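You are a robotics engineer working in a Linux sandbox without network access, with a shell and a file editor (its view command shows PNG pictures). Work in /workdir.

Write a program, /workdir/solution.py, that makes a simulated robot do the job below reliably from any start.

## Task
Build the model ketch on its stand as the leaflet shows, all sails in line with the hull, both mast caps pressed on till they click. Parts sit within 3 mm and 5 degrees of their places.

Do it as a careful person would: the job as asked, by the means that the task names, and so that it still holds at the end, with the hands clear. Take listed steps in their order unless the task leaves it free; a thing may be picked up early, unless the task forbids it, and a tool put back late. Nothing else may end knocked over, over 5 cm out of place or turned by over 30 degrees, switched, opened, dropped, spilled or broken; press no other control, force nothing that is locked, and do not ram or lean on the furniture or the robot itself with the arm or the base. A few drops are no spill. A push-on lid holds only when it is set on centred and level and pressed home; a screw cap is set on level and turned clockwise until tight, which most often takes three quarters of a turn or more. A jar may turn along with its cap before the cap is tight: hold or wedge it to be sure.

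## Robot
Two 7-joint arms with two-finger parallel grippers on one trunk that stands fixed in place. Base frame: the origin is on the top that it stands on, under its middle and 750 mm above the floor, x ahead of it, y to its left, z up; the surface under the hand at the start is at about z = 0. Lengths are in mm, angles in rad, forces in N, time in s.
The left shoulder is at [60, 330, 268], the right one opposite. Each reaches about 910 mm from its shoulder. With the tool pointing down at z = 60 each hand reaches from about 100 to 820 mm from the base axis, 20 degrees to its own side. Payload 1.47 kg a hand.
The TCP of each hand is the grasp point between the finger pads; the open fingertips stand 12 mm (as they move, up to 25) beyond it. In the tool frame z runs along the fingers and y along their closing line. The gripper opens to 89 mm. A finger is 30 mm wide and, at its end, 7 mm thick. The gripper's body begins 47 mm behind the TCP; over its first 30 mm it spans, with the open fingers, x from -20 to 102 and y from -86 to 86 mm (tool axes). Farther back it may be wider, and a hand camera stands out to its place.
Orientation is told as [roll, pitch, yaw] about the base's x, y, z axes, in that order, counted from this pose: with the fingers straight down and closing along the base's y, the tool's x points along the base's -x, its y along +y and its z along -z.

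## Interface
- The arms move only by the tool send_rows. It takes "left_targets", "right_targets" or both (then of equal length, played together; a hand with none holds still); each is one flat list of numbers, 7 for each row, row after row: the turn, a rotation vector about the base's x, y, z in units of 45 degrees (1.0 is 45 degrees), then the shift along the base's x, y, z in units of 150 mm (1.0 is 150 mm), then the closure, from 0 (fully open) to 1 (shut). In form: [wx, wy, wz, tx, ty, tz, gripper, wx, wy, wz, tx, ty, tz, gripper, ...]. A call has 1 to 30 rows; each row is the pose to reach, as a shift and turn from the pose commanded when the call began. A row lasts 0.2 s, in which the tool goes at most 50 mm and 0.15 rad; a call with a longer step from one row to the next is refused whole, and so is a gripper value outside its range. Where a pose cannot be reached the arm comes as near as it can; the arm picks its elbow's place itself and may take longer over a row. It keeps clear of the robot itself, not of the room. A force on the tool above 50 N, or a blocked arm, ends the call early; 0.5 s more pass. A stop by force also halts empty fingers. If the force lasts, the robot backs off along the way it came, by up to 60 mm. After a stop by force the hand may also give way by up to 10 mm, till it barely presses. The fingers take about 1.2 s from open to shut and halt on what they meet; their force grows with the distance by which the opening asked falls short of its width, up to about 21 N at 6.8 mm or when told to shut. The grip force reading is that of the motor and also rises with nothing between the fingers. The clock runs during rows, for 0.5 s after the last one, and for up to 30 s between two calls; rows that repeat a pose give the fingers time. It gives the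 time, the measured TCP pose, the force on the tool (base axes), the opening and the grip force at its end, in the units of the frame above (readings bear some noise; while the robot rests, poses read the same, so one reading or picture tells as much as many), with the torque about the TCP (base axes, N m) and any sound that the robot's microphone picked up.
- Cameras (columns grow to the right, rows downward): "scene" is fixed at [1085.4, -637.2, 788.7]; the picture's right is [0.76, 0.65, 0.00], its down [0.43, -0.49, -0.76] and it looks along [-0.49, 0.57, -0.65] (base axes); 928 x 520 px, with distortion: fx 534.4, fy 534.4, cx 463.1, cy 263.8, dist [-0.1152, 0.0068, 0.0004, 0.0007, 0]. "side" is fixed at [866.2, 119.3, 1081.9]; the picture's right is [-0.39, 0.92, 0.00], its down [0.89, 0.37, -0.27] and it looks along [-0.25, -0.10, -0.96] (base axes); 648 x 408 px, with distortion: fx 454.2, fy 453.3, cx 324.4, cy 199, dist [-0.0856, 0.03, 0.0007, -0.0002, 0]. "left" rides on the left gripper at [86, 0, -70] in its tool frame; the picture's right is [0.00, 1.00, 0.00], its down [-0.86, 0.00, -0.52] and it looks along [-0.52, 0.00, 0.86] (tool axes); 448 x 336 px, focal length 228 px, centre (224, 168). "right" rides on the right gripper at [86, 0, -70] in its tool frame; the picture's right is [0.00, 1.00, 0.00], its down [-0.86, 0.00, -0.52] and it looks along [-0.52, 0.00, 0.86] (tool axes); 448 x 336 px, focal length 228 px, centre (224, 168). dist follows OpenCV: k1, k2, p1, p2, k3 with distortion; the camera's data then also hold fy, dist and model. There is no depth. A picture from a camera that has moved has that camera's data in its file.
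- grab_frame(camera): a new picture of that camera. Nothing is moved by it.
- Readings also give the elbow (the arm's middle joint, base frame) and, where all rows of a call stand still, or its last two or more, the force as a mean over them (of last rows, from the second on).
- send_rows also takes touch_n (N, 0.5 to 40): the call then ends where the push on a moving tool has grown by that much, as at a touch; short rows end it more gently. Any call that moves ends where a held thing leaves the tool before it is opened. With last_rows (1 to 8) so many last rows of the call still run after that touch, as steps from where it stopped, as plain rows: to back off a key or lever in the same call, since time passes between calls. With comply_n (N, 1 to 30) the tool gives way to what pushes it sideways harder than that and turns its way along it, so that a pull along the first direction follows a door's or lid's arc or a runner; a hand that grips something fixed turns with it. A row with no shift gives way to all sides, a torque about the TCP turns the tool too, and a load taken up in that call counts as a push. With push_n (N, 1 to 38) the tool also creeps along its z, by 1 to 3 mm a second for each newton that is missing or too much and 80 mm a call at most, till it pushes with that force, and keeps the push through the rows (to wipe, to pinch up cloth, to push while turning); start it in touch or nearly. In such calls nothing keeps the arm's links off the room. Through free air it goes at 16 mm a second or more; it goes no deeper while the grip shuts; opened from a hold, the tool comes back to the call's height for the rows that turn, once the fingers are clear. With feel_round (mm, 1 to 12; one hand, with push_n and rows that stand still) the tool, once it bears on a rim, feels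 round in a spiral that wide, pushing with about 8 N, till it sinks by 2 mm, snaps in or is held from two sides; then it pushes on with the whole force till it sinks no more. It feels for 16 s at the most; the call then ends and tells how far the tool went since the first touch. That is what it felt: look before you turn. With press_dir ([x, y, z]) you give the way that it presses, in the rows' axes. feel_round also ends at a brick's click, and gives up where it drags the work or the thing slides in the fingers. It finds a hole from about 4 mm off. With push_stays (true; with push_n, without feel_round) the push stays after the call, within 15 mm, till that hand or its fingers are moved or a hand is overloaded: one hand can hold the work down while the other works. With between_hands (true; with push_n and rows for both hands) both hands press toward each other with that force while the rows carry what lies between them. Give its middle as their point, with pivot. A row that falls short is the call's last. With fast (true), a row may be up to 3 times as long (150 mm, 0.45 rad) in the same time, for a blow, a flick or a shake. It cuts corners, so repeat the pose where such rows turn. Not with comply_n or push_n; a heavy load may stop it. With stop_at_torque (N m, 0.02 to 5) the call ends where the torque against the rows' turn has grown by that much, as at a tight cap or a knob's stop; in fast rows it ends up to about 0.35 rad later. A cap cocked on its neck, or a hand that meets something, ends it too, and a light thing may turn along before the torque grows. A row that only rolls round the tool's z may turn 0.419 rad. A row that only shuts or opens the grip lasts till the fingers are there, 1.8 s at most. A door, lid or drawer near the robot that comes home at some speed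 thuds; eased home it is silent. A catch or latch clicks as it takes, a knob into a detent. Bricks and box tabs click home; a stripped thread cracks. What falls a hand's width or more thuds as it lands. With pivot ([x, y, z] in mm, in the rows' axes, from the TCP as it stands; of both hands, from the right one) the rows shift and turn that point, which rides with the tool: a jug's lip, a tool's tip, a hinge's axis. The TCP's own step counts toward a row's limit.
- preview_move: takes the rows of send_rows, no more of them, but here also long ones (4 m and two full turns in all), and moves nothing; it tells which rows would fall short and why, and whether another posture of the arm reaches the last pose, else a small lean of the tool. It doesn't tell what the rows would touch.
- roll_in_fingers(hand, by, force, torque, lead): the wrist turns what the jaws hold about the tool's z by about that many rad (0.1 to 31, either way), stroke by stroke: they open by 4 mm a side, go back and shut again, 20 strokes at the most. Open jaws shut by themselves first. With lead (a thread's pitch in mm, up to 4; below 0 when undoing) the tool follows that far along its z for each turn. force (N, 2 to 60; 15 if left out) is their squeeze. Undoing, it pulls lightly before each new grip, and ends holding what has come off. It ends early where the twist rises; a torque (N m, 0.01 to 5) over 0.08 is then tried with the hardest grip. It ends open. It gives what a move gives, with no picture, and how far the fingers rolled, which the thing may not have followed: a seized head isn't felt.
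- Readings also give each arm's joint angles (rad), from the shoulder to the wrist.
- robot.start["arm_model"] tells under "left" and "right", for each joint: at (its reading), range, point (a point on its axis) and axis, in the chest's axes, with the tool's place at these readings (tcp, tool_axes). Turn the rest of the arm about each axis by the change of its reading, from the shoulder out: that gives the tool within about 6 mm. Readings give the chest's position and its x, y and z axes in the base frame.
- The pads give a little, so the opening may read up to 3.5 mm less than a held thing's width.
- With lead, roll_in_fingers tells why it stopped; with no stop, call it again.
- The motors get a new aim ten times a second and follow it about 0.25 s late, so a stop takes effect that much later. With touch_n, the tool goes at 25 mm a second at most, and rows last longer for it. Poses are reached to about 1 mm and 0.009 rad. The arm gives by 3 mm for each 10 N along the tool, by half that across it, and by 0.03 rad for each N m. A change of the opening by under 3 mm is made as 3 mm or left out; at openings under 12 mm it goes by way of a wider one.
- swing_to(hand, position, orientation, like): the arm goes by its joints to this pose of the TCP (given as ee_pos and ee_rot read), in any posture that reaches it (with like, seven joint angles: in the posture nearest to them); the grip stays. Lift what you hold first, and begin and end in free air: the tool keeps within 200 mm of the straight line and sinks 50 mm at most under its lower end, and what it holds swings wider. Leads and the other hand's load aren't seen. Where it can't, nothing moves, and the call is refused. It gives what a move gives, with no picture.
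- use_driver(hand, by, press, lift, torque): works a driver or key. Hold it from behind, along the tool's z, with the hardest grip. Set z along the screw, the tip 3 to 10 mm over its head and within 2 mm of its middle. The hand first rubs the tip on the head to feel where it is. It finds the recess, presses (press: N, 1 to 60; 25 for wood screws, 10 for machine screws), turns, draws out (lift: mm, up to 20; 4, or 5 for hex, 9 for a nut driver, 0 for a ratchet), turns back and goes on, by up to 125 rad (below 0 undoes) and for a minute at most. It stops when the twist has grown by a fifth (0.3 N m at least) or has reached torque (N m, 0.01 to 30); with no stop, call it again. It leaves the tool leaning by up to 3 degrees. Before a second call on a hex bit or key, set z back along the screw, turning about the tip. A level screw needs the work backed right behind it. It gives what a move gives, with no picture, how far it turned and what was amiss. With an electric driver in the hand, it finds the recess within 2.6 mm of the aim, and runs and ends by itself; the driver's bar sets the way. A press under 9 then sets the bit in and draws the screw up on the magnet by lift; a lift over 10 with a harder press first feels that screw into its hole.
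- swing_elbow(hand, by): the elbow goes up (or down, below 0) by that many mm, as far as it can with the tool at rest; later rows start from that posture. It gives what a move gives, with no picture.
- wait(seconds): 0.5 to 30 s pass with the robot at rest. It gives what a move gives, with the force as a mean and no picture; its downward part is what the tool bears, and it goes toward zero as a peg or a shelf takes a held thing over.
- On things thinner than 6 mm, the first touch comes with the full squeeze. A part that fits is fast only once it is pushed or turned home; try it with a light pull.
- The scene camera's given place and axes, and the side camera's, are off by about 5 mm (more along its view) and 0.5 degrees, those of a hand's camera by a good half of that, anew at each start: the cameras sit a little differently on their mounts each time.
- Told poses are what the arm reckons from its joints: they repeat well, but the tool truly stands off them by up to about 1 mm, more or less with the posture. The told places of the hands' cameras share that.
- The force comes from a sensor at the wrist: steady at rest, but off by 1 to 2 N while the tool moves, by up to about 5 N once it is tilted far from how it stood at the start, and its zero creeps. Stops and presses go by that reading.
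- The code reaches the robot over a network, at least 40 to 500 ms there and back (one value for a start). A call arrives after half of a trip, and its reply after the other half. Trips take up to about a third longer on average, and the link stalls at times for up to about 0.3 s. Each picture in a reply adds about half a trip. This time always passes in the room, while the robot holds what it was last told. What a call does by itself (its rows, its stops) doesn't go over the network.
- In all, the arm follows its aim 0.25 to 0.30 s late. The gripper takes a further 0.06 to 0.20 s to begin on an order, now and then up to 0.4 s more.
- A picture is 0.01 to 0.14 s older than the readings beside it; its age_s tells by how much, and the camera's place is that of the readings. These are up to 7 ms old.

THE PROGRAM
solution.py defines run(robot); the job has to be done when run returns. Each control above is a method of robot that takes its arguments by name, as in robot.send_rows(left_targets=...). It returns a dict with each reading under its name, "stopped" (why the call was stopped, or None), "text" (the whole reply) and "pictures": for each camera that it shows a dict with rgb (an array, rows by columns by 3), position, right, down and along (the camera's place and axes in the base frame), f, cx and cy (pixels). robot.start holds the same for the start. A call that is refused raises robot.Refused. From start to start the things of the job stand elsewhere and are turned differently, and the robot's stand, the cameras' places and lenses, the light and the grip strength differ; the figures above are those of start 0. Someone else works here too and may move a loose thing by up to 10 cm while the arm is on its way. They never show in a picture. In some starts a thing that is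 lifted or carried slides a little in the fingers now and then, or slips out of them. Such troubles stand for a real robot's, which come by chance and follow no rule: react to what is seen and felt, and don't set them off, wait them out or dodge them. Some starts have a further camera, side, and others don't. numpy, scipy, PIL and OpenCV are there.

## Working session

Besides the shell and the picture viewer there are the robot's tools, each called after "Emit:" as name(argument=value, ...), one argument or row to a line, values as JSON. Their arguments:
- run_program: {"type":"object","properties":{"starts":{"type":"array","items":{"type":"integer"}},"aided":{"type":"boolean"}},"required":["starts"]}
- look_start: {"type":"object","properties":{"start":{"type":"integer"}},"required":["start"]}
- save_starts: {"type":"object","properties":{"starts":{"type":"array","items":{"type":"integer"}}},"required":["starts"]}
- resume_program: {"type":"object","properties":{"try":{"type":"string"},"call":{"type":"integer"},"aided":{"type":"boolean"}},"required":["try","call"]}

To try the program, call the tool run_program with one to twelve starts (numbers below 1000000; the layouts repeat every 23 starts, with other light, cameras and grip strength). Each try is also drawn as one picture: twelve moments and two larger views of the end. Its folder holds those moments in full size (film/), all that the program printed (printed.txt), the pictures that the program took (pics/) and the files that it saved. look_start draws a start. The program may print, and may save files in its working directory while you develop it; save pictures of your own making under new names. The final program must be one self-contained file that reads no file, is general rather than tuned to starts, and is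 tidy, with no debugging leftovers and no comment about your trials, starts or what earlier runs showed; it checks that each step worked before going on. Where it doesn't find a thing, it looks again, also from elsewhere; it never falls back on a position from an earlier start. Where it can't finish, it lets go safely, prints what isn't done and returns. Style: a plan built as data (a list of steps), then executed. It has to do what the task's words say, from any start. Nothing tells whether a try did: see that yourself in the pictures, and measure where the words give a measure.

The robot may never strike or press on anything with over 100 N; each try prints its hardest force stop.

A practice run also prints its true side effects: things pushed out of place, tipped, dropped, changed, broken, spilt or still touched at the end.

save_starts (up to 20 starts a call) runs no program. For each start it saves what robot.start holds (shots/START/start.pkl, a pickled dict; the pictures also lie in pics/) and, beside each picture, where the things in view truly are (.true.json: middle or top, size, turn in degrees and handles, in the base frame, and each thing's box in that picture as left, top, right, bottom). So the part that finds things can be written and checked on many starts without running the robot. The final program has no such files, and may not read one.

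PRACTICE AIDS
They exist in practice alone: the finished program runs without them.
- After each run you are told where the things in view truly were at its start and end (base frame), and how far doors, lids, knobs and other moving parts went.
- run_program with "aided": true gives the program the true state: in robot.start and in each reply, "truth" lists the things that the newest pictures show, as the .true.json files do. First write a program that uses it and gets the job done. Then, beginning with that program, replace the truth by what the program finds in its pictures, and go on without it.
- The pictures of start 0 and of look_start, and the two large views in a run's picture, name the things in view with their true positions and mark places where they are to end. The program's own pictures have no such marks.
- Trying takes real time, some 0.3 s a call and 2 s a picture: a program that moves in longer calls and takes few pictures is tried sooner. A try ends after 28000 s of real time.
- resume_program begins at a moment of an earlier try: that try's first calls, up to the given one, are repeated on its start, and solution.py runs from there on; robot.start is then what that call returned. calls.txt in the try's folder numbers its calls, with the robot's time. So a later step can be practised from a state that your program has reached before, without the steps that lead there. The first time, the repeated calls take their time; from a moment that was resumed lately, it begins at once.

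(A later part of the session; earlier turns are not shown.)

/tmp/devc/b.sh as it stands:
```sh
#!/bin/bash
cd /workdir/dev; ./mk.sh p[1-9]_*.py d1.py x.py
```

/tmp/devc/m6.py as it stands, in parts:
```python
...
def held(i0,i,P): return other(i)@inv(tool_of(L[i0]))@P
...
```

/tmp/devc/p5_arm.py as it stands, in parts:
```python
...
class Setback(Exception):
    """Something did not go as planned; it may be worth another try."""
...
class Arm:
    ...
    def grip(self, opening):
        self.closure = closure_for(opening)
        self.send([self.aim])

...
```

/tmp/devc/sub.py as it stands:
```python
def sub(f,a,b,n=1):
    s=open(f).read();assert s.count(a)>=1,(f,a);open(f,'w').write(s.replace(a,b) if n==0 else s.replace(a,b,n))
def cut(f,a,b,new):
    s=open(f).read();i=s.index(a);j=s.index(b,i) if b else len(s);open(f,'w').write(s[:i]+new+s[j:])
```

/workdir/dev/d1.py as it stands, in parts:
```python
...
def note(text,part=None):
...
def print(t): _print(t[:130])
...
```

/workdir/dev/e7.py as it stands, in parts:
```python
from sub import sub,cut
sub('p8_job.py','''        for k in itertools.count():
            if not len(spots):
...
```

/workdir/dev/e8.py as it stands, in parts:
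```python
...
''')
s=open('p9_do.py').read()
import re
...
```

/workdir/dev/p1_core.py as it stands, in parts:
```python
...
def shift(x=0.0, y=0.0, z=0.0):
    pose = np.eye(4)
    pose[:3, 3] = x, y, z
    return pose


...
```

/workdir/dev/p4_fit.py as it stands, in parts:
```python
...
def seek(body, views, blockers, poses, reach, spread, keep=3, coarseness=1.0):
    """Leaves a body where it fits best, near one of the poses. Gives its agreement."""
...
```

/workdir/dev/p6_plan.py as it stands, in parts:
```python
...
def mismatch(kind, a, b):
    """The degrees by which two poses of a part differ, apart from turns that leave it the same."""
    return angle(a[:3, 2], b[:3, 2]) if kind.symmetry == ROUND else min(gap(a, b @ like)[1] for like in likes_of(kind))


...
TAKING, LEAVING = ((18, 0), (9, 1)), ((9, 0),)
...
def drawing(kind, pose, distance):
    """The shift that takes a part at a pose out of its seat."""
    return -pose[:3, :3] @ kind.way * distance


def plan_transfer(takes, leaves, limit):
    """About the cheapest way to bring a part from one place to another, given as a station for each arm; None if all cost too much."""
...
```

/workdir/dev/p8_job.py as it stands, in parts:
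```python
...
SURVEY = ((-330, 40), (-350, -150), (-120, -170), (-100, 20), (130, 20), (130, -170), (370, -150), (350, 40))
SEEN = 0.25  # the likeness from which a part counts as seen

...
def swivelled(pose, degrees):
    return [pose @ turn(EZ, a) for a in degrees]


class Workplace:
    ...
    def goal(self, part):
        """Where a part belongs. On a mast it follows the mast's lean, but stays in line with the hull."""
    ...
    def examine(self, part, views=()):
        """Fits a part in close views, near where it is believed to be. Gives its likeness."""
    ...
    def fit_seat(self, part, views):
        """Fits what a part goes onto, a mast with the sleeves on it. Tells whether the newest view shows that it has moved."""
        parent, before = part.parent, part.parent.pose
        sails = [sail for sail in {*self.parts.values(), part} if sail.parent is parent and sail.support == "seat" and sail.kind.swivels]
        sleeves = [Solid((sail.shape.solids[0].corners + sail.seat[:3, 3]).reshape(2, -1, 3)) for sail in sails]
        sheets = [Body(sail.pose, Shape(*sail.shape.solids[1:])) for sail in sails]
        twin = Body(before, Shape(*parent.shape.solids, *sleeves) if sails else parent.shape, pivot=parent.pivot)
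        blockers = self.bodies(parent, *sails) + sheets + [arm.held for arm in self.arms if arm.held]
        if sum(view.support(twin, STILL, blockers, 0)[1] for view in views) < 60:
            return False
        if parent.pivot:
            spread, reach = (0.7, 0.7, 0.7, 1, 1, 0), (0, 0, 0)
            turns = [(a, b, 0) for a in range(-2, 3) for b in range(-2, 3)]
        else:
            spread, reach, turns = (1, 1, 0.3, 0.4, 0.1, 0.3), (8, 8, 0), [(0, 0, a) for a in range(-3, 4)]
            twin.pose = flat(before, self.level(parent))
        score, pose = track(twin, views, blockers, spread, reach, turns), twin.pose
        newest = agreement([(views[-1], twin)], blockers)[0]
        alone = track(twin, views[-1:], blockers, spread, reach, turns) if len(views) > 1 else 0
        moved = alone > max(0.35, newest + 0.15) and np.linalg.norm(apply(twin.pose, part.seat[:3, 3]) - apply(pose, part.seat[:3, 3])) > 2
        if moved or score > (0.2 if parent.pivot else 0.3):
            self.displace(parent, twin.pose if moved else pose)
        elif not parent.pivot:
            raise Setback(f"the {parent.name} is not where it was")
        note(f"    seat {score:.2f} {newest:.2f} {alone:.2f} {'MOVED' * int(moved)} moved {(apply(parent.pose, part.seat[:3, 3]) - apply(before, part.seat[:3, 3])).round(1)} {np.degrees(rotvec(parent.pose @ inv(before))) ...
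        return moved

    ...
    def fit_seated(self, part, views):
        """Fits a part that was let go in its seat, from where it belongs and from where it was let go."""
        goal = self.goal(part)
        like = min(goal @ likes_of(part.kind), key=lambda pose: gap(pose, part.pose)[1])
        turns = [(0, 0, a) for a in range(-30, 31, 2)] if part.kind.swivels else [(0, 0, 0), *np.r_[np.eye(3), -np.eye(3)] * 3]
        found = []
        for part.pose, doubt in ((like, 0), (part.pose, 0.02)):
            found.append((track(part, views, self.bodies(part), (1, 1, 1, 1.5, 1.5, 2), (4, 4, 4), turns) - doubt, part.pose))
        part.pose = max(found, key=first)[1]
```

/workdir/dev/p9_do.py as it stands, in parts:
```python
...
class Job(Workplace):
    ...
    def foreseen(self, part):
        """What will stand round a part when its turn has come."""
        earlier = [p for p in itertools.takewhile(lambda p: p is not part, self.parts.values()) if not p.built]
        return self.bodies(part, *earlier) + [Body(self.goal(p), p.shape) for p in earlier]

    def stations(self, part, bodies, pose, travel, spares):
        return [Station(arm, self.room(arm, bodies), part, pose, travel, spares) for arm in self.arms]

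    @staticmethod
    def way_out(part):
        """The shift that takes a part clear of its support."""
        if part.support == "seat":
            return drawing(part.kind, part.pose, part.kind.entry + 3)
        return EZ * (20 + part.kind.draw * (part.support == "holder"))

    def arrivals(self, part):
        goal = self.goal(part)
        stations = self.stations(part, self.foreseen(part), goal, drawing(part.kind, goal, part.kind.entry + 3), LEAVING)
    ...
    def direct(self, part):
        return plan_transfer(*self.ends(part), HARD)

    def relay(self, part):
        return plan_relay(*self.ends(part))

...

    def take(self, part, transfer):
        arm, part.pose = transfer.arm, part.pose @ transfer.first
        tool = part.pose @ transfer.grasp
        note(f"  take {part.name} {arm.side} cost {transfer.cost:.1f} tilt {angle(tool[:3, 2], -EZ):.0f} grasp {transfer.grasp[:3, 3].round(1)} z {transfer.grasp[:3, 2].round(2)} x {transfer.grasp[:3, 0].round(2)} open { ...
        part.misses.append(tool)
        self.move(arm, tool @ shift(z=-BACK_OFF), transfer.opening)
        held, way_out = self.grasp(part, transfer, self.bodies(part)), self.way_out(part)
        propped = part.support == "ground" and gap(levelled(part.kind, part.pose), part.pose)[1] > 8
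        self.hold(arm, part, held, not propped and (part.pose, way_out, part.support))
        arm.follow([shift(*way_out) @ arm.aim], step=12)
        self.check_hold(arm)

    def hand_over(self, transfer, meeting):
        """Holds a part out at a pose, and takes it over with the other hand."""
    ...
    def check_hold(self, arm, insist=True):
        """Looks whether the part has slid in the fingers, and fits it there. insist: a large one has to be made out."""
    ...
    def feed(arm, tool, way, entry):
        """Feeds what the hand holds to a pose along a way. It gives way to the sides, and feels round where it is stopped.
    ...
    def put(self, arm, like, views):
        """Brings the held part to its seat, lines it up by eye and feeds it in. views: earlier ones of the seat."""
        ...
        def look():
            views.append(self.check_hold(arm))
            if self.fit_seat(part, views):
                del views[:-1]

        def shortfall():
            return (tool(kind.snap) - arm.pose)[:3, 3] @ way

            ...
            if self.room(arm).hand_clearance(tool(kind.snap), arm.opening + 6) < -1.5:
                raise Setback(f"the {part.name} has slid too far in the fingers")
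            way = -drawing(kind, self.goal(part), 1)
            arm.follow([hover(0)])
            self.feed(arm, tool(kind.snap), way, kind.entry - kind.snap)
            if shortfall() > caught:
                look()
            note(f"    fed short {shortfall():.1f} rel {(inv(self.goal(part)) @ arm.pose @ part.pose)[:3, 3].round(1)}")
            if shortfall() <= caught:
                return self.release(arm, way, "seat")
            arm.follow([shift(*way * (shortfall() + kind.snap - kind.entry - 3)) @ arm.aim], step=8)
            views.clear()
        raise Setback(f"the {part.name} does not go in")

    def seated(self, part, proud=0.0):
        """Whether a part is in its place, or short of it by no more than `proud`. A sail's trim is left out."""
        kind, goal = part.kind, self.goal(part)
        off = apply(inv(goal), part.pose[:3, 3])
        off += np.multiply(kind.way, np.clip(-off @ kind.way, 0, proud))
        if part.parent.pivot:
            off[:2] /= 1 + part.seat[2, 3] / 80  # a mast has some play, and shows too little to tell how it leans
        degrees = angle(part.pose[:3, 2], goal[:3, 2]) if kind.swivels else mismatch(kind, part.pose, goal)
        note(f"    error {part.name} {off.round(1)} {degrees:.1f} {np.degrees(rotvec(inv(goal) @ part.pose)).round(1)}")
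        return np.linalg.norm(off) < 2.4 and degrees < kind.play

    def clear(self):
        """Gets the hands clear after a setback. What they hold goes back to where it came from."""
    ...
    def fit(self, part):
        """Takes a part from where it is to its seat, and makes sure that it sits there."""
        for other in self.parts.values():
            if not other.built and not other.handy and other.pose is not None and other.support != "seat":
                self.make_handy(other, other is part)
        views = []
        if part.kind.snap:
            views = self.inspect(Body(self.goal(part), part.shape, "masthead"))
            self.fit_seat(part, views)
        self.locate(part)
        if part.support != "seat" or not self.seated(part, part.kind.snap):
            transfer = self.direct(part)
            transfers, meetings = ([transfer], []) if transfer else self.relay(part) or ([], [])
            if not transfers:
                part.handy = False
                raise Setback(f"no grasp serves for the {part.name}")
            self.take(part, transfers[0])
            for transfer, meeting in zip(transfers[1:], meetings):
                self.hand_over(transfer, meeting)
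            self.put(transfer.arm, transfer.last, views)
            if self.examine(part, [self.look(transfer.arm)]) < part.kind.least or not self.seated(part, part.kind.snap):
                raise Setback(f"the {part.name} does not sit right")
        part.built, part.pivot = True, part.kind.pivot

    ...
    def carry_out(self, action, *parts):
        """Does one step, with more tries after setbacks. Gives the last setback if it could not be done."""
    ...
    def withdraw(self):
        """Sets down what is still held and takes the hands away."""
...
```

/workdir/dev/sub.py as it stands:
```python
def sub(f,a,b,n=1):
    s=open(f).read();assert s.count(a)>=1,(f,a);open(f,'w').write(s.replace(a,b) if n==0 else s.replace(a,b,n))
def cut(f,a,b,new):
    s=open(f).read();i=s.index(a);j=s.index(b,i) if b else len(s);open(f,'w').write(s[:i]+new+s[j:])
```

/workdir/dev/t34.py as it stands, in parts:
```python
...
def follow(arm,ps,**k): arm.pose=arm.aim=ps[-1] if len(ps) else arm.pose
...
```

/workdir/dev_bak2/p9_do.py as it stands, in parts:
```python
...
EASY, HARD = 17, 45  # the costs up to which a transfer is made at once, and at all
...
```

```bash
cd /workdir/dev; cat > e9.py <<'EOF'
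from sub import sub,cut
sub('p9_do.py','''    def take(self, part, transfer):
        arm, part.pose''','''    def seize(self, part, transfer):
        """Shuts a hand on a part where it is. Gives the shift that would take the part clear."""
        arm, part.pose''')
sub('p9_do.py','''        arm.follow([shift(*way_out) @ arm.aim], step=12)
        self.check_hold(arm)
''','''        return way_out

    def take(self, part, transfer):
        way_out = self.seize(part, transfer)
        transfer.arm.follow([shift(*way_out) @ transfer.arm.aim], step=12)
        self.check_hold(transfer.arm)
''')
sub('p9_do.py','''    @staticmethod
    def release(arm, way, support):''','''    def ease_down(self, arm, tool, way):
        """Works a sail that binds on its mast on down to a pose of the tool: it is let loose, and fed on if it has not slid."""
        sail, width, before = arm.held, arm.opening, np.inf
        while 3 < (left := (tool - arm.pose)[:3, 3] @ way) < before - 2:
            arm.held, before = None, left
            arm.grip(width + 7)
            arm.grip(0)
            stuck = arm.opening > max(1, width - 2)
            note(f"    eased, {left:.1f} left, opening {arm.opening} of {width}")
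            if not stuck:
                arm.grip(width + 7)
            arm.held = sail
            if stuck:
                self.feed(arm, shift(*way * left) @ arm.pose, way, sail.kind.entry)

    @staticmethod
    def release(arm, way, support):''')
sub('p9_do.py','''            if shortfall() <= caught:
                return''','''            if shortfall() <= caught:
                if kind.swivels:
                    self.ease_down(arm, tool(0), way)
                return''')
sub('p9_do.py','''    def seated(self, part, proud=0.0):''','''    def lower(self, sail):
        """Brings a sail that hangs too high on its mast down to its seat. It is not drawn off, since the mast could come along."""
        way, bodies = -drawing(sail.kind, self.goal(sail), 1), self.bodies(sail)
        drop = way * ((self.goal(sail) - sail.pose)[:3, 3] @ way)
        transfer = plan_transfer(self.stations(sail, bodies, sail.pose, 0 * drop, TAKING),
                                 self.stations(sail, bodies, shift(*drop) @ sail.pose, -drop, LEAVING), HARD)
        if not transfer:
            raise Setback(f"no grasp serves for the {sail.name}")
        self.seize(sail, transfer)
        arm, tool = transfer.arm, shift(*drop) @ transfer.arm.pose
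        self.feed(arm, tool, way, sail.kind.entry)
        self.ease_down(arm, tool, way)
        self.release(arm, way, "seat")
        return arm

    def bring(self, part, views):
        """Takes a part to its seat, with one hand or from hand to hand. Gives the arm that let it go there."""
        transfer = self.direct(part)
        transfers, meetings = ([transfer], []) if transfer else self.relay(part) or ([], [])
        if not transfers:
            part.handy = False
            raise Setback(f"no grasp serves for the {part.name}")
        self.take(part, transfers[0])
        for transfer, meeting in zip(transfers[1:], meetings):
            self.hand_over(transfer, meeting)
        self.put(transfers[-1].arm, transfers[-1].last, views)
        return transfers[-1].arm

    def seated(self, part, proud=0.0):''')
cut('p9_do.py','''            transfer = self.direct(part)
            transfers, meetings''','''        part.built, part.pivot = True''','''            arm = self.lower(part) if part.support == "seat" and part.kind.swivels else self.bring(part, views)
            if self.examine(part, [self.look(arm)]) < part.kind.least or not self.seated(part, part.kind.snap):
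                raise Setback(f"the {part.name} does not sit right")
''')
sub('p8_job.py','''        part.pose = max(found, key=first)[1]
''','''        if part.kind.swivels and max(found, key=first)[0] < part.kind.sure:  # it may have swung far, or hang high on its mast
            half = part.kind.entry / 2
            poses = swivelled(goal @ shift(z=half), range(-90, 91, 3))
            found.append((seek(part, views, self.bodies(part), poses, (4, 4, half), (1, 1, 2, 1.5, 1.5, 2)) - 0.05, part.pose))
        part.pose = max(found, key=first)[1]
''')
sub('p8_job.py','''            turns = [(a, b, 0) for a in range(-2, 3) for b in range(-2, 3)]
''','''            turns = [(a, b, 0) for a in range(-2, 3) for b in range(-2, 3)]
            if mismatch(parent.kind, before, self.goal(parent)) > MAST_PLAY:
                twin.pose = self.goal(parent)
''')
sub('p8_job.py','''SEEN = 0.25''','''MAST_PLAY = 2.5  # the degrees by which a mast can lean in its socket
SEEN = 0.25''')
EOF
python e9.py; sed -n '/def fit(self, part)/,/def check(/p' p9_do.py; sed -n '/def fit_seat(/,/def find_stand/p' p8_job.py; sed -n '30,50p' xs.py
```

```text
    def fit(self, part):
        """Takes a part from where it is to its seat, and makes sure that it sits there."""
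        for other in self.parts.values():
            if not other.built and not other.handy and other.pose is not None and other.support != "seat":
                self.make_handy(other, other is part)
        views = []
        if part.kind.snap:
            views = self.inspect(Body(self.goal(part), part.shape, "masthead"))
            self.fit_seat(part, views)
        self.locate(part)
        if part.support != "seat" or not self.seated(part, part.kind.snap):
            arm = self.lower(part) if part.support == "seat" and part.kind.swivels else self.bring(part, views)
            if self.examine(part, [self.look(arm)]) < part.kind.least or not self.seated(part, part.kind.snap):
                raise Setback(f"the {part.name} does not sit right")
        part.built, part.pivot = True, part.kind.pivot

    def check(self, part):
    def fit_seat(self, part, views):
        """Fits what a part goes onto, a mast with the sleeves on it. Tells whether the newest view shows that it has moved."""
        parent, before = part.parent, part.parent.pose
        sails = [sail for sail in {*self.parts.values(), part} if sail.parent is parent and sail.support == "seat" and sail.kind.swivels]
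        sleeves = [Solid((sail.shape.solids[0].corners + sail.seat[:3, 3]).reshape(2, -1, 3)) for sail in sails]
        sheets = [Body(sail.pose, Shape(*sail.shape.solids[1:])) for sail in sails]
        twin = Body(before, Shape(*parent.shape.solids, *sleeves) if sails else parent.shape, pivot=parent.pivot)
        blockers = self.bodies(parent, *sails) + sheets + [arm.held for arm in self.arms if arm.held]
        if sum(view.support(twin, STILL, blockers, 0)[1] for view in views) < 60:
            return False
        if parent.pivot:
            spread, reach = (0.7, 0.7, 0.7, 1, 1, 0), (0, 0, 0)
            turns = [(a, b, 0) for a in range(-2, 3) for b in range(-2, 3)]
            if mismatch(parent.kind, before, self.goal(parent)) > MAST_PLAY:
                twin.pose = self.goal(parent)
        else:
            spread, reach, turns = (1, 1, 0.3, 0.4, 0.1, 0.3), (8, 8, 0), [(0, 0, a) for a in range(-3, 4)]
            twin.pose = flat(before, self.level(parent))
        score, pose = track(twin, views, blockers, spread, reach, turns), twin.pose
        newest = agreement([(views[-1], twin)], blockers)[0]
        alone = track(twin, views[-1:], blockers, spread, reach, turns) if len(views) > 1 else 0
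        moved = alone > max(0.35, newest + 0.15) and np.linalg.norm(apply(twin.pose, part.seat[:3, 3]) - apply(pose, part.seat[:3, 3])) > 2
        if moved or score > (0.2 if parent.pivot else 0.3):
            self.displace(parent, twin.pose if moved else pose)
        elif not parent.pivot:
            raise Setback(f"the {parent.name} is not where it was")
        note(f"    seat {score:.2f} {newest:.2f} {alone:.2f} {'MOVED' * int(moved)} moved {(apply(parent.pose, part.seat[:3, 3]) - apply(before, part.seat[:3, 3])).round(1)} {np.degrees(rotvec(parent.pose @ inv(before))).round(1)}")
        return moved

    def find_stand(self, views=()):
    job.parts={**{n:p for n,p in job.parts.items() if n not in skip},**{n:job.parts[n] for n in skip}}
    for n in skip: job.parts[n].handy=True
    drops={n:(0,220) for n in ('small sail','large sail','topsail','foresail',dice.choice(['short mast','long mast']),dice.choice(['main cap','mizzen cap']))}
    play(job,[s for s in PLAN if s.part not in skip],drops)
    job.withdraw()
```

```bash
cd /workdir/dev; python - <<'EOF'
from sub import sub
sub('p9_do.py','''            if not stuck:
                arm.grip(width + 7)
''','''            if not stuck:
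                arm.grip(max(width, 5))
''')
EOF
cat > xl.py <<'EOF'
# sails that stick
CUT={'large sail':[35,20],'topsail':[25]};NOEASE={'large sail':1}
_feed=Job.feed
def feed(arm,tool,way,entry):
    n=arm.held.name
    if CUT.get(n):
        d=CUT[n].pop(0);left=min(entry,(tool-arm.aim)[:3,3]@way);note('CUT %s %.0f of %.0f'%(n,d,left))
        if left>d+5: tool=shift(*-way*(left-d))@tool;entry=d if left>entry-1 else entry
    return _feed(arm,tool,way,entry)
Job.feed=staticmethod(feed)
_ease=Job.ease_down
def ease(self,arm,tool,way):
    if NOEASE.pop(arm.held.name,0): return
    _ease(self,arm,tool,way)
Job.ease_down=ease
TRIES=4;LOST=1
def _run(robot):
    job=Job(robot);job.carry_out('get_ready')
    keep=('red hull','blue hull','long mast','large sail','topsail')
    job.parts={**{n:job.parts[n] for n in keep},**{n:p for n,p in job.parts.items() if n not in keep}}
    for n in job.parts:
        if n not in keep: job.parts[n].handy=True
    for n in keep:
        note('== fit %s'%n)
        t=job.carry_out('fit',job.parts[n])
        if t: print('FAILED %s %s'%(n,t));break
    job.withdraw()
EOF
cp xl.py x.py; ./b.sh; cd ../runs; for d in 040_* 038_*; do echo $d $(stat -c %y $d/solution.py | cut -c12-19) $(ls -tr --time-style=+%T -l $d/pics | sed -n '2p;$p' | awk '{print $6}') $(stat -c %y $d/film.png | cut -c12-19); done
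```

```text
040_start115 10:53:45 00:00:00 00:00:00 00:00:00
040_start116 10:53:45 00:00:00 00:00:00 00:00:00
040_start118 10:53:58 00:00:00 00:00:00 00:00:00
040_start119 10:54:01 00:00:00 00:00:00 00:00:00
040_start120 10:53:46 00:00:00 00:00:00 00:00:00
040_start122 10:53:43 00:00:00 00:00:00 00:00:00
038_start71 09:35:14 00:00:00 00:00:00 00:00:00
038_start75 09:35:01 00:00:00 00:00:00 00:00:00
038_start78 09:34:59 00:00:00 00:00:00 00:00:00
038_start79 09:35:03 00:00:00 00:00:00 00:00:00
038_start90 09:35:03 00:00:00 00:00:00 00:00:00
```

```bash
cd /workdir/runs; grep -h "END rss" 03[5-9]*/log.txt | tail -12; free -m; cat /sys/fs/cgroup/memory.max /sys/fs/cgroup/memory.peak 2>/dev/null; ls | cut -c1-3 | uniq -c | sort -n | tail -4
```

```text
[3233/1269 t4322 c2420 v395] END rss 479 MB
[1924/447 t2893 c1844 v308] END rss 443 MB
[2124/443 t3418 c2239 v390] END rss 736 MB
[1652/337 t2376 c1631 v272] END rss 504 MB
[1477/261 t2388 c1741 v285] END rss 475 MB
[1695/385 t2511 c1671 v280] END rss 492 MB
[450/166 t556 c309 v56] END rss 396 MB
[2168/827 t3422 c2159 v363] END rss 646 MB
[1359/233 t2126 c1562 v254] END rss 432 MB
[505/112 t892 c579 v93] END rss 479 MB
[1763/626 t3186 c1793 v310] END rss 460 MB
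[928/191 t1979 c1108 v207] END rss 477 MB
               total        used        free      shared  buff/cache   available
Mem:            3984         367        3617          13         247        3617
Swap:              0           0           0
      6 030
      6 040
     10 033
     12 025
```

Emit:
run_program(
  starts=[115,138],
  aided=true,
)

```text
start 115: the program ran to its end; ended at 1007 s after 624 calls; force stops 0; side effects: none; picture: runs/041_start115/film.png
truly, at the start (base frame, mm): red lower hull middle [675.0, -280.0, 28.0], turned 90.0 degrees; blue upper hull middle [706.0, 162.0, 34.0], turned 100.0 degrees; rudder middle [600.0, -402.0, 49.0], turned 90.0 degrees; bowsprit middle [600.0, 259.0, 25.0], turned -90.0 degrees; deck cabin middle [590.0, -490.0, 15.0], turned 164.0 degrees; lifebuoy middle [646.0, -59.0, 15.0], turned -24.0 degrees; water cask middle [595.0, -200.0, 21.0], turned -97.0 degrees; dinghy middle [542.0, 157.0, 19.0], turned -85.0 degrees; fore hatch middle [581.0, -249.0, 18.0], turned 116.0 degrees; long mast middle [525.0, 345.0, 109.0], turned 90.0 degrees; short mast middle [525.0, -445.0, 71.0], turned 90.0 degrees; large sail middle [410.0, -346.0, 75.0], turned 90.0 degrees; topsail middle [410.0, 306.0, 42.0], turned 90.0 degrees; small sail middle [495.0, -349.0, 63.0], turned 90.0 degrees; foresail middle [490.0, 238.0, 84.0], turned 90.0 degrees; mast cap middle [708.0, -43.0, 18.0], turned -34.0 degrees
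truly, at the end (base frame, mm): red lower hull middle [500.0, -60.0, 58.0], turned 90.0 degrees; blue upper hull middle [500.0, -59.0, 88.0], turned 90.0 degrees; rudder middle [600.0, -402.0, 49.0], turned 90.0 degrees; bowsprit middle [600.0, 260.0, 25.0], turned -31.0 degrees; deck cabin middle [590.0, -490.0, 15.0], turned 164.0 degrees; lifebuoy middle [646.0, -59.0, 15.0], turned -24.0 degrees; water cask middle [595.0, -200.0, 21.0], turned -97.0 degrees; dinghy middle [542.0, 157.0, 19.0], turned -85.0 degrees; fore hatch middle [581.0, -249.0, 18.0], turned 116.0 degrees; long mast middle [500.0, -17.0, 185.0], turned 63.0 degrees; short mast middle [525.0, -445.0, 71.0], turned 90.0 degrees; large sail middle [508.0, -77.0, 174.0], turned 98.0 degrees; topsail middle [502.0, -57.0, 236.0], turned 93.0 degrees; small sail middle [495.0, -349.0, 62.0], turned 90.0 degrees; foresail middle [490.0, 239.0, 84.0], turned 90.0 degrees; mast cap middle [708.0, -43.0, 18.0], turned -34.0 degrees
Setback: the large sail does not sit right
Setback: the topsail does not sit right
Setback: the topsail is not where it was

start 138: the program ran to its end; ended at 702 s after 419 calls; force stops 0; side effects: none; picture: runs/041_start138/film.png
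truly, at the start (base frame, mm): red lower hull middle [675.0, -280.0, 28.0], turned 90.0 degrees; blue upper hull middle [706.0, 162.0, 34.0], turned 100.0 degrees; rudder middle [600.0, -402.0, 49.0], turned 90.0 degrees; bowsprit middle [600.0, 259.0, 25.0], turned -90.0 degrees; deck cabin middle [590.0, -490.0, 15.0], turned 164.0 degrees; lifebuoy middle [646.0, -59.0, 15.0], turned -24.0 degrees; water cask middle [595.0, -200.0, 21.0], turned -97.0 degrees; dinghy middle [542.0, 157.0, 19.0], turned -85.0 degrees; fore hatch middle [581.0, -249.0, 18.0], turned 116.0 degrees; long mast middle [525.0, 345.0, 109.0], turned 90.0 degrees; short mast middle [525.0, -445.0, 71.0], turned 90.0 degrees; large sail middle [410.0, -346.0, 75.0], turned 90.0 degrees; topsail middle [410.0, 306.0, 42.0], turned 90.0 degrees; small sail middle [495.0, -349.0, 63.0], turned 90.0 degrees; foresail middle [490.0, 238.0, 84.0], turned 90.0 degrees; mast cap middle [708.0, -43.0, 18.0], turned -34.0 degrees
truly, at the end (base frame, mm): red lower hull middle [500.0, -60.0, 58.0], turned 90.0 degrees; blue upper hull middle [500.0, -60.0, 88.0], turned 90.0 degrees; rudder middle [600.0, -402.0, 49.0], turned 90.0 degrees; bowsprit middle [600.0, 259.0, 25.0], turned -31.0 degrees; deck cabin middle [590.0, -490.0, 15.0], turned 164.0 degrees; lifebuoy middle [646.0, -59.0, 15.0], turned -24.0 degrees; water cask middle [595.0, -200.0, 21.0], turned -97.0 degrees; dinghy middle [542.0, 157.0, 19.0], turned -85.0 degrees; fore hatch middle [581.0, -249.0, 18.0], turned 116.0 degrees; long mast middle [500.0, -17.0, 185.0], turned 164.0 degrees; short mast middle [525.0, -445.0, 71.0], turned 90.0 degrees; large sail middle [502.0, -78.0, 175.0], turned 91.0 degrees; topsail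 middle [504.0, -57.0, 236.0], turned 95.0 degrees; small sail middle [495.0, -349.0, 62.0], turned 90.0 degrees; foresail middle [490.0, 239.0, 84.0], turned 90.0 degrees; mast cap middle [708.0, -43.0, 18.0], turned -34.0 degrees
```

```bash
cd /workdir/runs; sed -n '/== fit large sail/,$p' 041_start115/log.txt | grep -v "held\|  left \|hover\|gripped" | sed 's/^\[[0-9]*\/[0-9]* /[/' | cut -c1-170; echo; sed -n '/== fit large sail/,$p' 041_start138/log.txt | grep "CUT\|eased\|fed\|error" | cut -c1-150
```

```text
[t428 c277 v50] == fit large sail
[t445 c288 v52]   examined large sail holder 2 views 0.78 (0.80) at [ 409.7 -346.7   77.4] hd 90.0 tilt 0.7 TRUE [410.0, -346.0, 75.0] 90.0 1
[t445 c288 v52]   take large sail left cost 3.9 tilt 22 grasp [14.2  0.  90.1] z [-0.38  0.   -0.92] x [-0.92  0.    0.38] open 31.6
[t480 c311 v57]     seat 0.13 0.13 0.00  moved [0. 0. 0.] [0. 0. 0.]
[t483 c314 v58]     seat 0.13 0.00 0.00  moved [0. 0. 0.] [0. 0. 0.]
[t487 c318 v59]     seat 0.13 0.00 0.00  moved [0. 0. 0.] [0. 0. 0.]
[t489 c319 v59] CUT large sail 35 of 172
[t499 c329 v59]     fed short 133.8 rel [ -0.3   0.  133.8]
[t501 c331 v59]    HEARD thud
[t512 c339 v61]     seat 0.50 0.51 0.51  moved [ 0.  -0.3  0.2] [2.3 0.8 0. ]
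[t512 c339 v61]   examined large sail seat 2 views 0.69 (0.70) at [508.7 -76.1 176.8] hd 98.5 tilt 2.1 TRUE [509.0, -77.0, 175.0] 99.0 2
[t512 c339 v61]     error large sail [-0.1  1.1  2.4] 0.5 [ 0.5 -0.3  8.6]
[t512 c339 v61] SETBACK the large sail does not sit right
[t534 c351 v63]   review blue hull 0.56 [0.4 0.2]
[t559 c361 v65]     seat 0.64 0.62 0.63  moved [-0.4 -0.7  0.3] [ 0.   0.2 -0. ]
[t559 c361 v65]   examined large sail seat 2 views 0.67 (0.68) at [509.4 -76.8 176.7] hd 98.7 tilt 2.0 TRUE [509.0, -77.0, 175.0] 99.0 2
[t559 c361 v65]     error large sail [-0.3  0.2  1.6] 0.2 [ 0.1 -0.1  8.6]
[t559 c361 v65] == fit topsail
[t576 c371 v67]   examined topsail holder 2 views 0.69 (0.70) at [410.1 305.7  41.9] hd 90.0 tilt 1.1 TRUE [410.0, 306.0, 41.0] 90.0 1
[t576 c371 v67]   take topsail left cost 2.4 tilt 1 grasp [ 0.  0. 60.] z [ 0.  0. -1.] x [-1.  0.  0.] open 31.6
[t604 c391 v72]     wide 0.26 0.52
[t604 c391 v72]     seat 0.35 0.35 0.00  moved [-0.4 -0.1 -0. ] [ 0.1 -0.2 -0. ]
[t609 c394 v73]     seat 0.46 0.45 0.46  moved [ 0.1  0.2 -0.2] [-0.1  0.1  0. ]
[t614 c398 v74]     seat 0.50 0.48 0.48  moved [-0.  -0.  -0.1] [-0. -0.  0.]
[t616 c399 v74] CUT topsail 25 of 78
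[t625 c409 v74]     fed short 49.8 rel [-0.2  0.3 49.9]
[t627 c410 v74]    HEARD thud
[t628 c411 v74]     eased, 49.8 left, opening 0.0 of 13.2
[t641 c422 v76]     seat 0.26 0.25 0.25  moved [-0.1  0.3 -0.4] [-0.1  0.1 -0. ]
[t641 c422 v76]   examined topsail seat 2 views 0.33 (0.33) at [504.6 -61.8 240.3] hd 97.7 tilt 2.5 TRUE [403.0, 85.0, 15.0] 136.0 98
[t641 c422 v76] SETBACK the topsail does not sit right
[t662 c433 v78]   review blue hull 0.55 [0.3 0. ]
[t688 c443 v80]     seat 0.29 0.21 0.22  moved [ 0.3 -0.1  0. ] [-0.   0.1  0. ]
[t688 c443 v80]   examined topsail seat 2 views 0.35 (0.39) at [506.6 -61.6 236.9] hd 98.1 tilt 2.8 TRUE [403.0, 85.0, 15.0] 136.0 98
[t688 c443 v80]     error topsail [-1.9  0.1  3.1] 1.4 [ 1.1 -0.9  8.1]
[t688 c443 v80]   take topsail left cost 2.2 tilt 3 grasp [ 0.  0. 60.] z [ 0.  0. -1.] x [-1.  0.  0.] open 31.6
[t703 c448 v81] SETBACK the topsail is not where it was
[t723 c462 v83]   review blue hull 0.56 [0.5 0.1]
[t749 c472 v85]     seat 0.28 0.22 0.23  moved [-0.   0.  -0.2] [-0.  -0.1 -0. ]
[t749 c472 v85]   examined topsail seat 2 views 0.33 (0.38) at [506.7 -60.9 236.1] hd 98.0 tilt 3.0 TRUE [403.0, 85.0, 15.0] 136.0 98
[t766 c480 v87]     seat 0.26 0.20 0.21  moved [-0.3 -0.6  0.1] [ 0.1 -0.2  0. ]
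[t766 c480 v87]   examined topsail seat 2 views 0.27 (0.28) at [506.  -60.  239.9] hd 98.7 tilt 2.2 TRUE [403.0, 85.0, 15.0] 136.0 98
[t819 c514 v92]   search topsail 5 views perch 0 [0.64, 0.61, 0.61, 0.61, 0.6, 0.26, -0.0, -0.12]
[t858 c527 v94]     propped 0.58
[t858 c527 v94]     lead 0.58 0.25
[t858 c527 v94]   examined topsail ground 2 views 0.60 (0.66) at [403.   85.4  15.1] hd 136.1 tilt 96.9 TRUE [403.0, 85.0, 15.0] 136.0 98
[t858 c527 v94]   take topsail right cost 6.7 tilt 7 grasp [  0.  -14.6  31.5] z [ 0.  1. -0.] x [1. 0. 0.] open 81.0
[t890 c544 v98]   hand over topsail to left at [405. -18. 435.] cost 7.0 grasp [13.9  0.  33.3] z [-0.92 -0.   -0.38]
[t926 c571 v104]     seat 0.60 0.60 0.00  moved [0.5 0.5 0.4] [-0.3  0.2 -0. ]
[t929 c574 v105]     seat 0.59 0.54 0.55  moved [ 0.  -0.2  0. ] [ 0.1 -0.1 -0. ]
[t934 c578 v106]     seat 0.62 0.62 0.61  moved [0.1 0.3 0.3] [-0.1  0.  -0. ]
[t948 c591 v106]     fed short 1.3 rel [-0.  -0.3  1.3]
[t964 c603 v108]     seat 0.54 0.37 0.39  moved [ 0.  -0.3  1.4] [ 0.1 -0.   0. ]
[t964 c603 v108]   examined topsail seat 2 views 0.59 (0.60) at [503.1 -56.8 236.5] hd 93.3 tilt 2.4 TRUE [502.0, -57.0, 236.0] 93.0 2
[t964 c603 v108]     error topsail [ 0.3  0.  -0. ] 0.9 [-0.  -0.9  3.3]
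[t984 c617 v110]   review blue hull 0.55 [0.3 0.1]
[t1007 c624 v110] END rss 444 MB

[314/93 t544 c321 v59] CUT large sail 35 of 172
[321/93 t556 c331 v59]     fed short 133.9 rel [  0.6  -0.3 133.9]
[329/94 t570 c341 v61]     error large sail [ 0.2 -0.   1.7] 0.2 [-0.1 -0.2  1.4]
[358/99 t627 c377 v70] CUT topsail 25 of 78
[365/99 t638 c386 v70]     fed short 49.7 rel [-0.2 -0.3 49.7]
[366/99 t640 c388 v70]     eased, 49.7 left, opening 0.0 of 13.6
[373/100 t655 c399 v72]     error topsail [-0.   0.1  0.9] 0.3 [ 0.2 -0.2  4.7]
```

```bash
cd /workdir/runs; sed -n '/== fit topsail/,/SETBACK/p' 041_start115/log.txt | sed 's/^\[[0-9]*\/[0-9]* /[/' | cut -c1-190; for n in "small sail" "large sail" topsail foresail; do echo -n "$n: "; grep -h "examined $n seat" 02[5-9]*/log.txt 03*/log.txt | sed 's/.*views //' | awk '{print $1}' | sort -n | tr '\n' ' ' | cut -c1-330; echo; done; cd ../dev; python show.py 041_start115 '69,70,71,72,73,74' 'topsail,long mast' 1.5 448 336 2>&1 | tail -3; cat show.py | head -30
```

```text
[t559 c361 v65] == fit topsail
[t576 c371 v67]   examined topsail holder 2 views 0.69 (0.70) at [410.1 305.7  41.9] hd 90.0 tilt 1.1 TRUE [410.0, 306.0, 41.0] 90.0 1
[t576 c371 v67]   take topsail left cost 2.4 tilt 1 grasp [ 0.  0. 60.] z [ 0.  0. -1.] x [-1.  0.  0.] open 31.6
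[t587 c377 v68]     hover 0.71 at [410.2 305.8  41.9] hd 90.0 tilt 1.1 TRUE [410.0, 306.0, 41.0] 90.0 1
[t594 c382 v69]     gripped 13.5 force [ 0.3 -0.6 -0.2]
[t598 c387 v71]     held [0.38 0.16] gain [ 0.03 -0.03]  opening 13.5 moved [-0.4 -3.5 -0. ] [ 1.   0.2 -6.5] force [ 0.  -0.5 -0.5]
[t604 c391 v72]     wide 0.26 0.52
[t604 c391 v72]     held [0.26 0.16] gain [ 0.03 -0.02]  opening 13.2 moved [ -1.8 -14.8  17.4] [ 18.7 -19.7  -4.7] force [-0.1 -0.3 -0.4]
[t604 c391 v72]     seat 0.35 0.35 0.00  moved [-0.4 -0.1 -0. ] [ 0.1 -0.2 -0. ]
[t609 c394 v73]     held [0.5  0.51] gain [0. 0.]  opening 13.2 moved [-0.1  0.  -0.1] [-0.1 -0.2 -0.3] force [-0.9 -0.4 -0.4]
[t609 c394 v73]     seat 0.46 0.45 0.46  moved [ 0.1  0.2 -0.2] [-0.1  0.1  0. ]
[t614 c398 v74]     held [0.48 0.48] gain [0.04 0.02]  opening 13.2 moved [ 0.2 -0.3 -0.3] [ 0.6 -0.2  0. ] force [-0.7 -0.2 -0.1]
[t614 c398 v74]     seat 0.50 0.48 0.48  moved [-0.  -0.  -0.1] [-0. -0.  0.]
[t616 c399 v74] CUT topsail 25 of 78
[t624 c408 v74]       left -1.2 against 0.3 across [ 0.3  0.  -0. ] aside [0. 0. 0.] None
[t625 c409 v74]       left -3.2 against 0.2 across [-0.  0.  0.] aside [0. 0. 0.] None
[t625 c409 v74]     fed short 49.8 rel [-0.2  0.3 49.9]
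[t627 c410 v74]    HEARD thud
[t628 c411 v74]     eased, 49.8 left, opening 0.0 of 13.2
[t641 c422 v76]     seat 0.26 0.25 0.25  moved [-0.1  0.3 -0.4] [-0.1  0.1 -0. ]
[t641 c422 v76]   examined topsail seat 2 views 0.33 (0.33) at [504.6 -61.8 240.3] hd 97.7 tilt 2.5 TRUE [403.0, 85.0, 15.0] 136.0 98
[t641 c422 v76] SETBACK the topsail does not sit right
small sail: 0.58 0.58 0.59 0.59 0.60 0.60 0.60 0.60 0.60 0.60 0.60 0.61 0.61 0.61 0.61 0.61 0.61 0.61 0.61 0.61 0.61 0.61 0.61 0.61 0.61 0.61 0.62 0.62 0.62 0.62 0.62 0.62 0.62 0.62 0.62 0.62 0.62 0.62 0.62 0.62 0.62 0.62 0.62 0.62 0.62 0.63 0.63 0.63 0.63 0.63 0.63 0.63 0.63 0.63 0.64 0.64 0.64 0.64 0.64 0.64 0.64 0.64 0.64 0.64 0.65 0.65 

large sail: 0.52 0.53 0.56 0.56 0.57 0.57 0.57 0.58 0.58 0.59 0.59 0.59 0.59 0.59 0.59 0.59 0.60 0.61 0.61 0.61 0.61 0.61 0.62 0.62 0.62 0.62 0.62 0.62 0.62 0.62 0.63 0.63 0.63 0.63 0.63 0.63 0.64 0.64 0.64 0.64 0.64 0.64 0.64 0.64 0.64 0.64 0.65 0.65 0.65 0.65 0.65 0.65 0.65 0.66 0.66 0.66 0.66 0.66 0.66 0.67 0.68 0.68 0.68 0.68 0.68 0.69 

topsail: 0.20 0.23 0.56 0.60 0.62 0.62 0.62 0.63 0.63 0.63 0.63 0.63 0.64 0.64 0.64 0.64 0.64 0.64 0.64 0.65 0.65 0.65 0.65 0.65 0.65 0.66 0.66 0.67 0.67 0.67 0.67 0.67 0.67 0.67 0.67 0.67 0.68 0.68 0.68 0.68 0.68 0.68 0.68 0.68 0.68 0.68 0.68 0.68 0.68 0.68 0.69 0.69 0.69 0.69 0.70 0.70 0.71 0.71 0.71 0.71 0.71 0.72 0.73 

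foresail: -0.00 0.04 0.12 0.15 0.36 0.54 0.54 0.54 0.55 0.55 0.55 0.56 0.56 0.56 0.57 0.58 0.58 0.58 0.59 0.59 0.59 0.60 0.60 0.60 0.62 0.62 0.62 0.62 0.62 0.62 0.63 0.63 0.63 0.64 0.64 0.64 0.64 0.65 0.65 0.65 0.65 0.65 0.65 0.65 0.65 0.65 0.66 0.66 0.66 0.66 0.66 0.67 0.67 0.67 0.67 0.68 0.68 0.68 0.69 0.69 0.69 0.70 0.70 0.71 

"show.py RUN 'v1,v2' 'names' [scale w h lines]"
from devlib import *
SH={'stand':STAND,'board':BOARD,'holders':HOLDERS,'leaflet':LEAFLET,**{n:k.shape for n,k in KINDS.items()}}
def bodies_at(L,k):
    return {n:Body(p,SH[n],n,c) for n,(p,c,*_) in L[k]['state']['bodies'].items() if p is not None}
if __name__=='__main__':
    L,V=load_meta(sys.argv[1]);ks=eval('['+sys.argv[2]+']');names=sys.argv[3].split(',')
    a=[float(x) for x in sys.argv[4:]]+[None]*5;sc=a[0] or 3;w=int(a[1] or 150);h=int(a[2] or 130);mode=a[3] if a[3] is not None else 2
    ims=[];lab=[]
    for k in ks:
        k,j=k if isinstance(k,tuple) else (k,k)
        B=bodies_at(L,j);bs=[B[n] for n in names if n in B and B[n].carrier in (None,V[k].side)]
        for lines in {2:(False,True),1:(True,),0:(False,)}[mode]:
            ims.append(overlay(V[k],bs,fingers_of(V[k]),sc,(w,h),1.25,lines));lab.append(k)
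    tile(ims,int(a[4] or max(1,1800//(w*sc))),'/workdir/v/a.png',1,lab)
```

```bash
cd /workdir/dev; python show.py 041_start115 '(68,69),(69,70),(70,71),(71,72),(72,73),(73,74)' 'topsail,long mast' 1.1 448 336 1 3; grep -h "wide" ../runs/0[23]*/log.txt | wc -l; grep -h "wide" ../runs/0[23]*/log.txt | sed 's/.*wide//' | tr '\n' ';' | cut -c1-1500
```

```text
11
 0.40 0.87; 0.30 0.87; 0.13 0.86; 0.39 0.85; 0.33 0.46; 0.19 0.85; 0.06 0.43; 0.28 0.30; -0.01 0.19; -0.04 0.12; 0.27 0.55;
```

View /workdir/v/a.png

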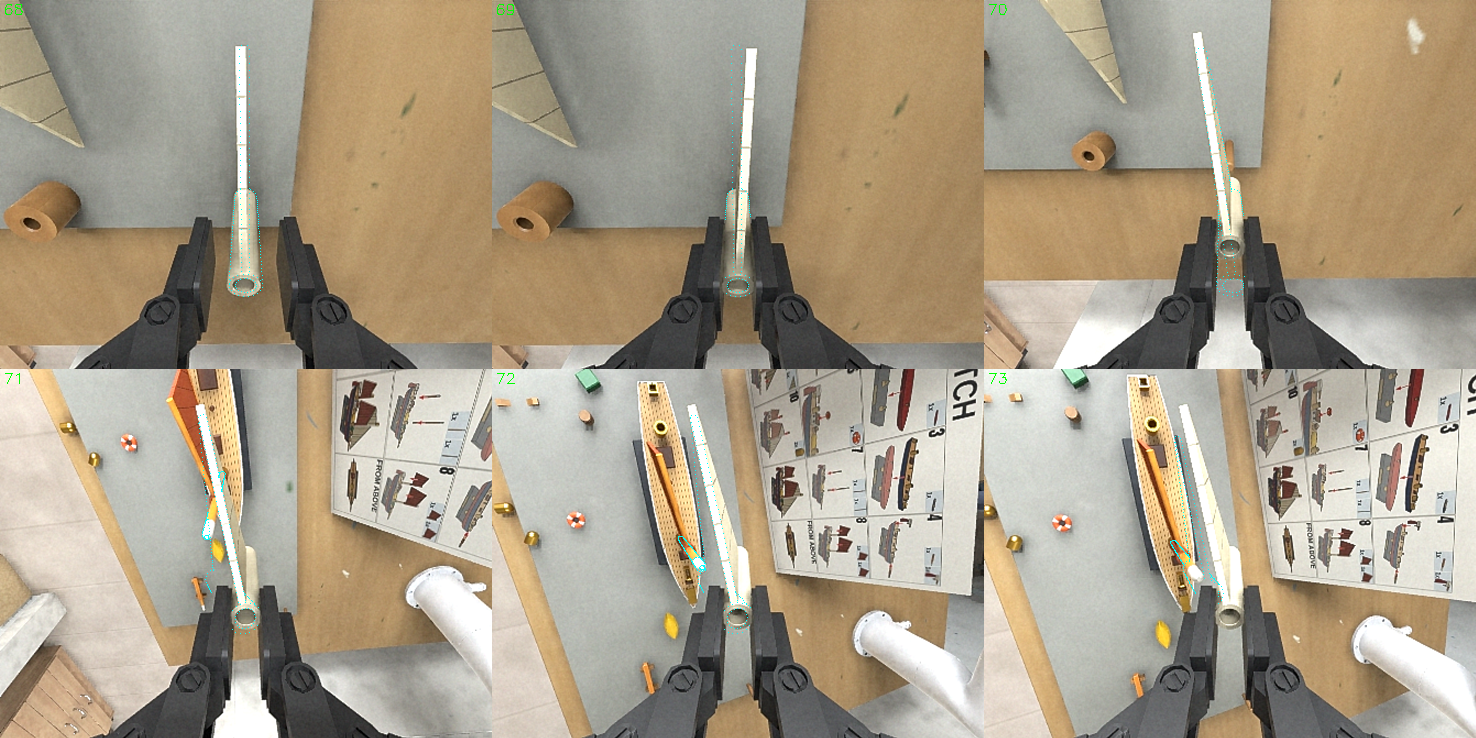

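```bash
cd /workdir/runs; for n in "small sail" "large sail" topsail; do echo -n "$n: "; for f in 02[5-9]*/log.txt 03*/log.txt; do awk -v n="$n" '/  take |hand over/{on=index($0," " n " ")} on&&/ held \[/{t=$0; sub(/.*held \[ */,"",t); split(t,a," "); print a[1]}' $f; done | sort -n | awk '{a[NR]=$1} END{for(i=1;i<=14;i++) printf "%s ",a[i]; print "... p10",a[int(NR/10)],"med",a[int(NR/2)],NR}'; done; cd ../dev; grep -l "check_hold" t*.py; sed -n 1,40p devlib.py | cut -c1-200
```

```text
small sail: 0.54 0.56 0.58 0.59 0.59 0.6 0.61 0.62 0.62 0.63 0.64 0.64 0.64 0.64 ... p10 0.64 med 0.69 146
large sail: 0.32 0.33 0.34 0.34 0.35 0.35 0.36 0.42 0.43 0.43 0.45 0.46 0.53 0.57 ... p10 0.57 med 0.69 154
topsail: 0.4 0.4 0.4 0.4 0.4 0.41 0.41 0.41 0.42 0.42 0.42 0.43 0.43 0.43 ... p10 0.45 med 0.64 187
t37.py
import pickle,sys,os,json
import numpy as np
np.set_printoptions(precision=2,suppress=True,linewidth=170)
from tile import tile
G={}
for f in ('p1_core.py','p2_parts.py','p3_view.py','p4_fit.py','p5_arm.py','p6_plan.py','p7_find.py','p8_job.py','p9_do.py'):
    f=os.path.join(os.path.dirname(os.path.abspath(__file__)),f)
    if os.path.exists(f): exec(compile(open(f).read(),f,'exec'),globals())
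def tool_of(e):
    T=np.eye(4);T[:3,:3]=e['R'];T[:3,3]=e['p'];return T@TOOL_DOWN
def load_log(path):
    L=pickle.load(open(path,'rb')); M={};told={}
    for side in ('left','right'):
        ms=[inv(tool_of(e))@camera_pose(e['cam']) for e in L if e['side']==side]
        if not ms: continue
        m=np.eye(4);m[:3,3]=np.median([x[:3,3] for x in ms],0);m[:3,:3]=Rotation.from_matrix([x[:3,:3] for x in ms]).mean().as_matrix()
        told[side]=m;M[side]=Body(m.copy())
    V=[View(e['cam'],M[e['side']],camera_pose(e['cam'])@inv(told[e['side']]),e['side'],e.get('open',88.8)) for e in L]
    return L,V,M
def overlay(v,bodies,blockers=(),scale=3,crop=None,gain=1.0,lines=True):
    im=cv2.resize(np.clip(v.rgb[:,:,::-1]*float(gain),0,255).astype(np.uint8),None,fx=scale,fy=scale,interpolation=cv2.INTER_CUBIC)
    allp=[]
    for b in bodies:
        idx,px,n,l=v.edges(b,list(blockers)+list(bodies))
        allp.append(px)
        if lines:
          for p in (px+.5)*scale-.5:
            cv2.circle(im,(int(round(p[0])),int(round(p[1]))),1 if scale>2 else 0,(255,0,255) if b.name=='finger' else (255,255,0),-1)
    if crop:
        p=allp[0]; c=(p.min(0)+p.max(0))/2 if len(p) else v.centre
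        w,h=crop; x=int(np.clip(c[0]-w/2,0,v.size[0]-w));y=int(np.clip(c[1]-h/2,0,v.size[1]-h))
        im=im[int(y*scale):int((y+h)*scale),int(x*scale):int((x+w)*scale)]
    return im
def ortho(v,T,x0,x1,y0,y1,s=5,grid=10,gain=1.0):
    "picture rectified on plane z=0 of frame T; x right, y up"
    X,Y=np.meshgrid(np.arange(x0,x1,1/s),np.arange(y1,y0,-1/s))
    P=apply(T,np.stack([X,Y,0*X],-1))
    px=v.project(P).astype(np.float32)
    im=cv2.remap(np.clip(v.rgb[:,:,::-1]*float(gain),0,255).astype(np.uint8),px[...,0],px[...,1],cv2.INTER_CUBIC)
    o=im.copy()
```

```bash
cd /workdir/dev; cat t37.py | cut -c1-220; sed -n '/def load_meta/,/^def [a-z]*_[^m]/p' devlib.py | head -24 | cut -c1-200; ls ../runs/*/meta.pks | wc -l; ls ../runs/*/meta.pks | tail -45 | cut -d/ -f3 | tr '\n' ' '
```

```text
from t28 import *
for k in (43,44,45):
    job,arm=setup('030_start10',k);p=arm.held
    p.support=None
    if k==43: hold=(p.pose,job.views[42])
    arm.hold=hold;job.look=lambda a:job.views[k];t0=time.time()
    try: job.check_hold(arm)
    except Setback as e: print(e)
    hold=arm.hold;print(time.time()-t0)
def load_meta(run):
    import glob
    L=metas(sorted(glob.glob('/workdir/runs/%s*/'%run))[0]);V=[]
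    for e in L:
        cam=dict(e['cam']);cam['rgb']=cv2.imdecode(cam['rgb'],1)
        k=('left','right').index(e['side']);a=e['state']['arms'][k]
        V.append(View(cam,Body(a[0].copy()),e['tool'] if 'tool' in e else camera_pose(cam)@inv(a[1]),e['side'],e['open']))
    return L,V
def fk_points(model,q,chest=(0,0,268)):
37
033_start53 033_start54 033_start58 033_start61 033_start62 033_start63 033_start64 033_start65 033_start66 033_start68 034_start0 034_start2 034_start3 034_start6 035_start1 035_start10 035_start12 035_start4 036_start15 036_start2 036_start20 036_start7 037_start69 037_start71 037_start75 037_start78 037_start80 038_start71 038_start75 038_start78 038_start79 038_start90 039_start70 039_start72 039_start73 041_start115 041_start138 
```

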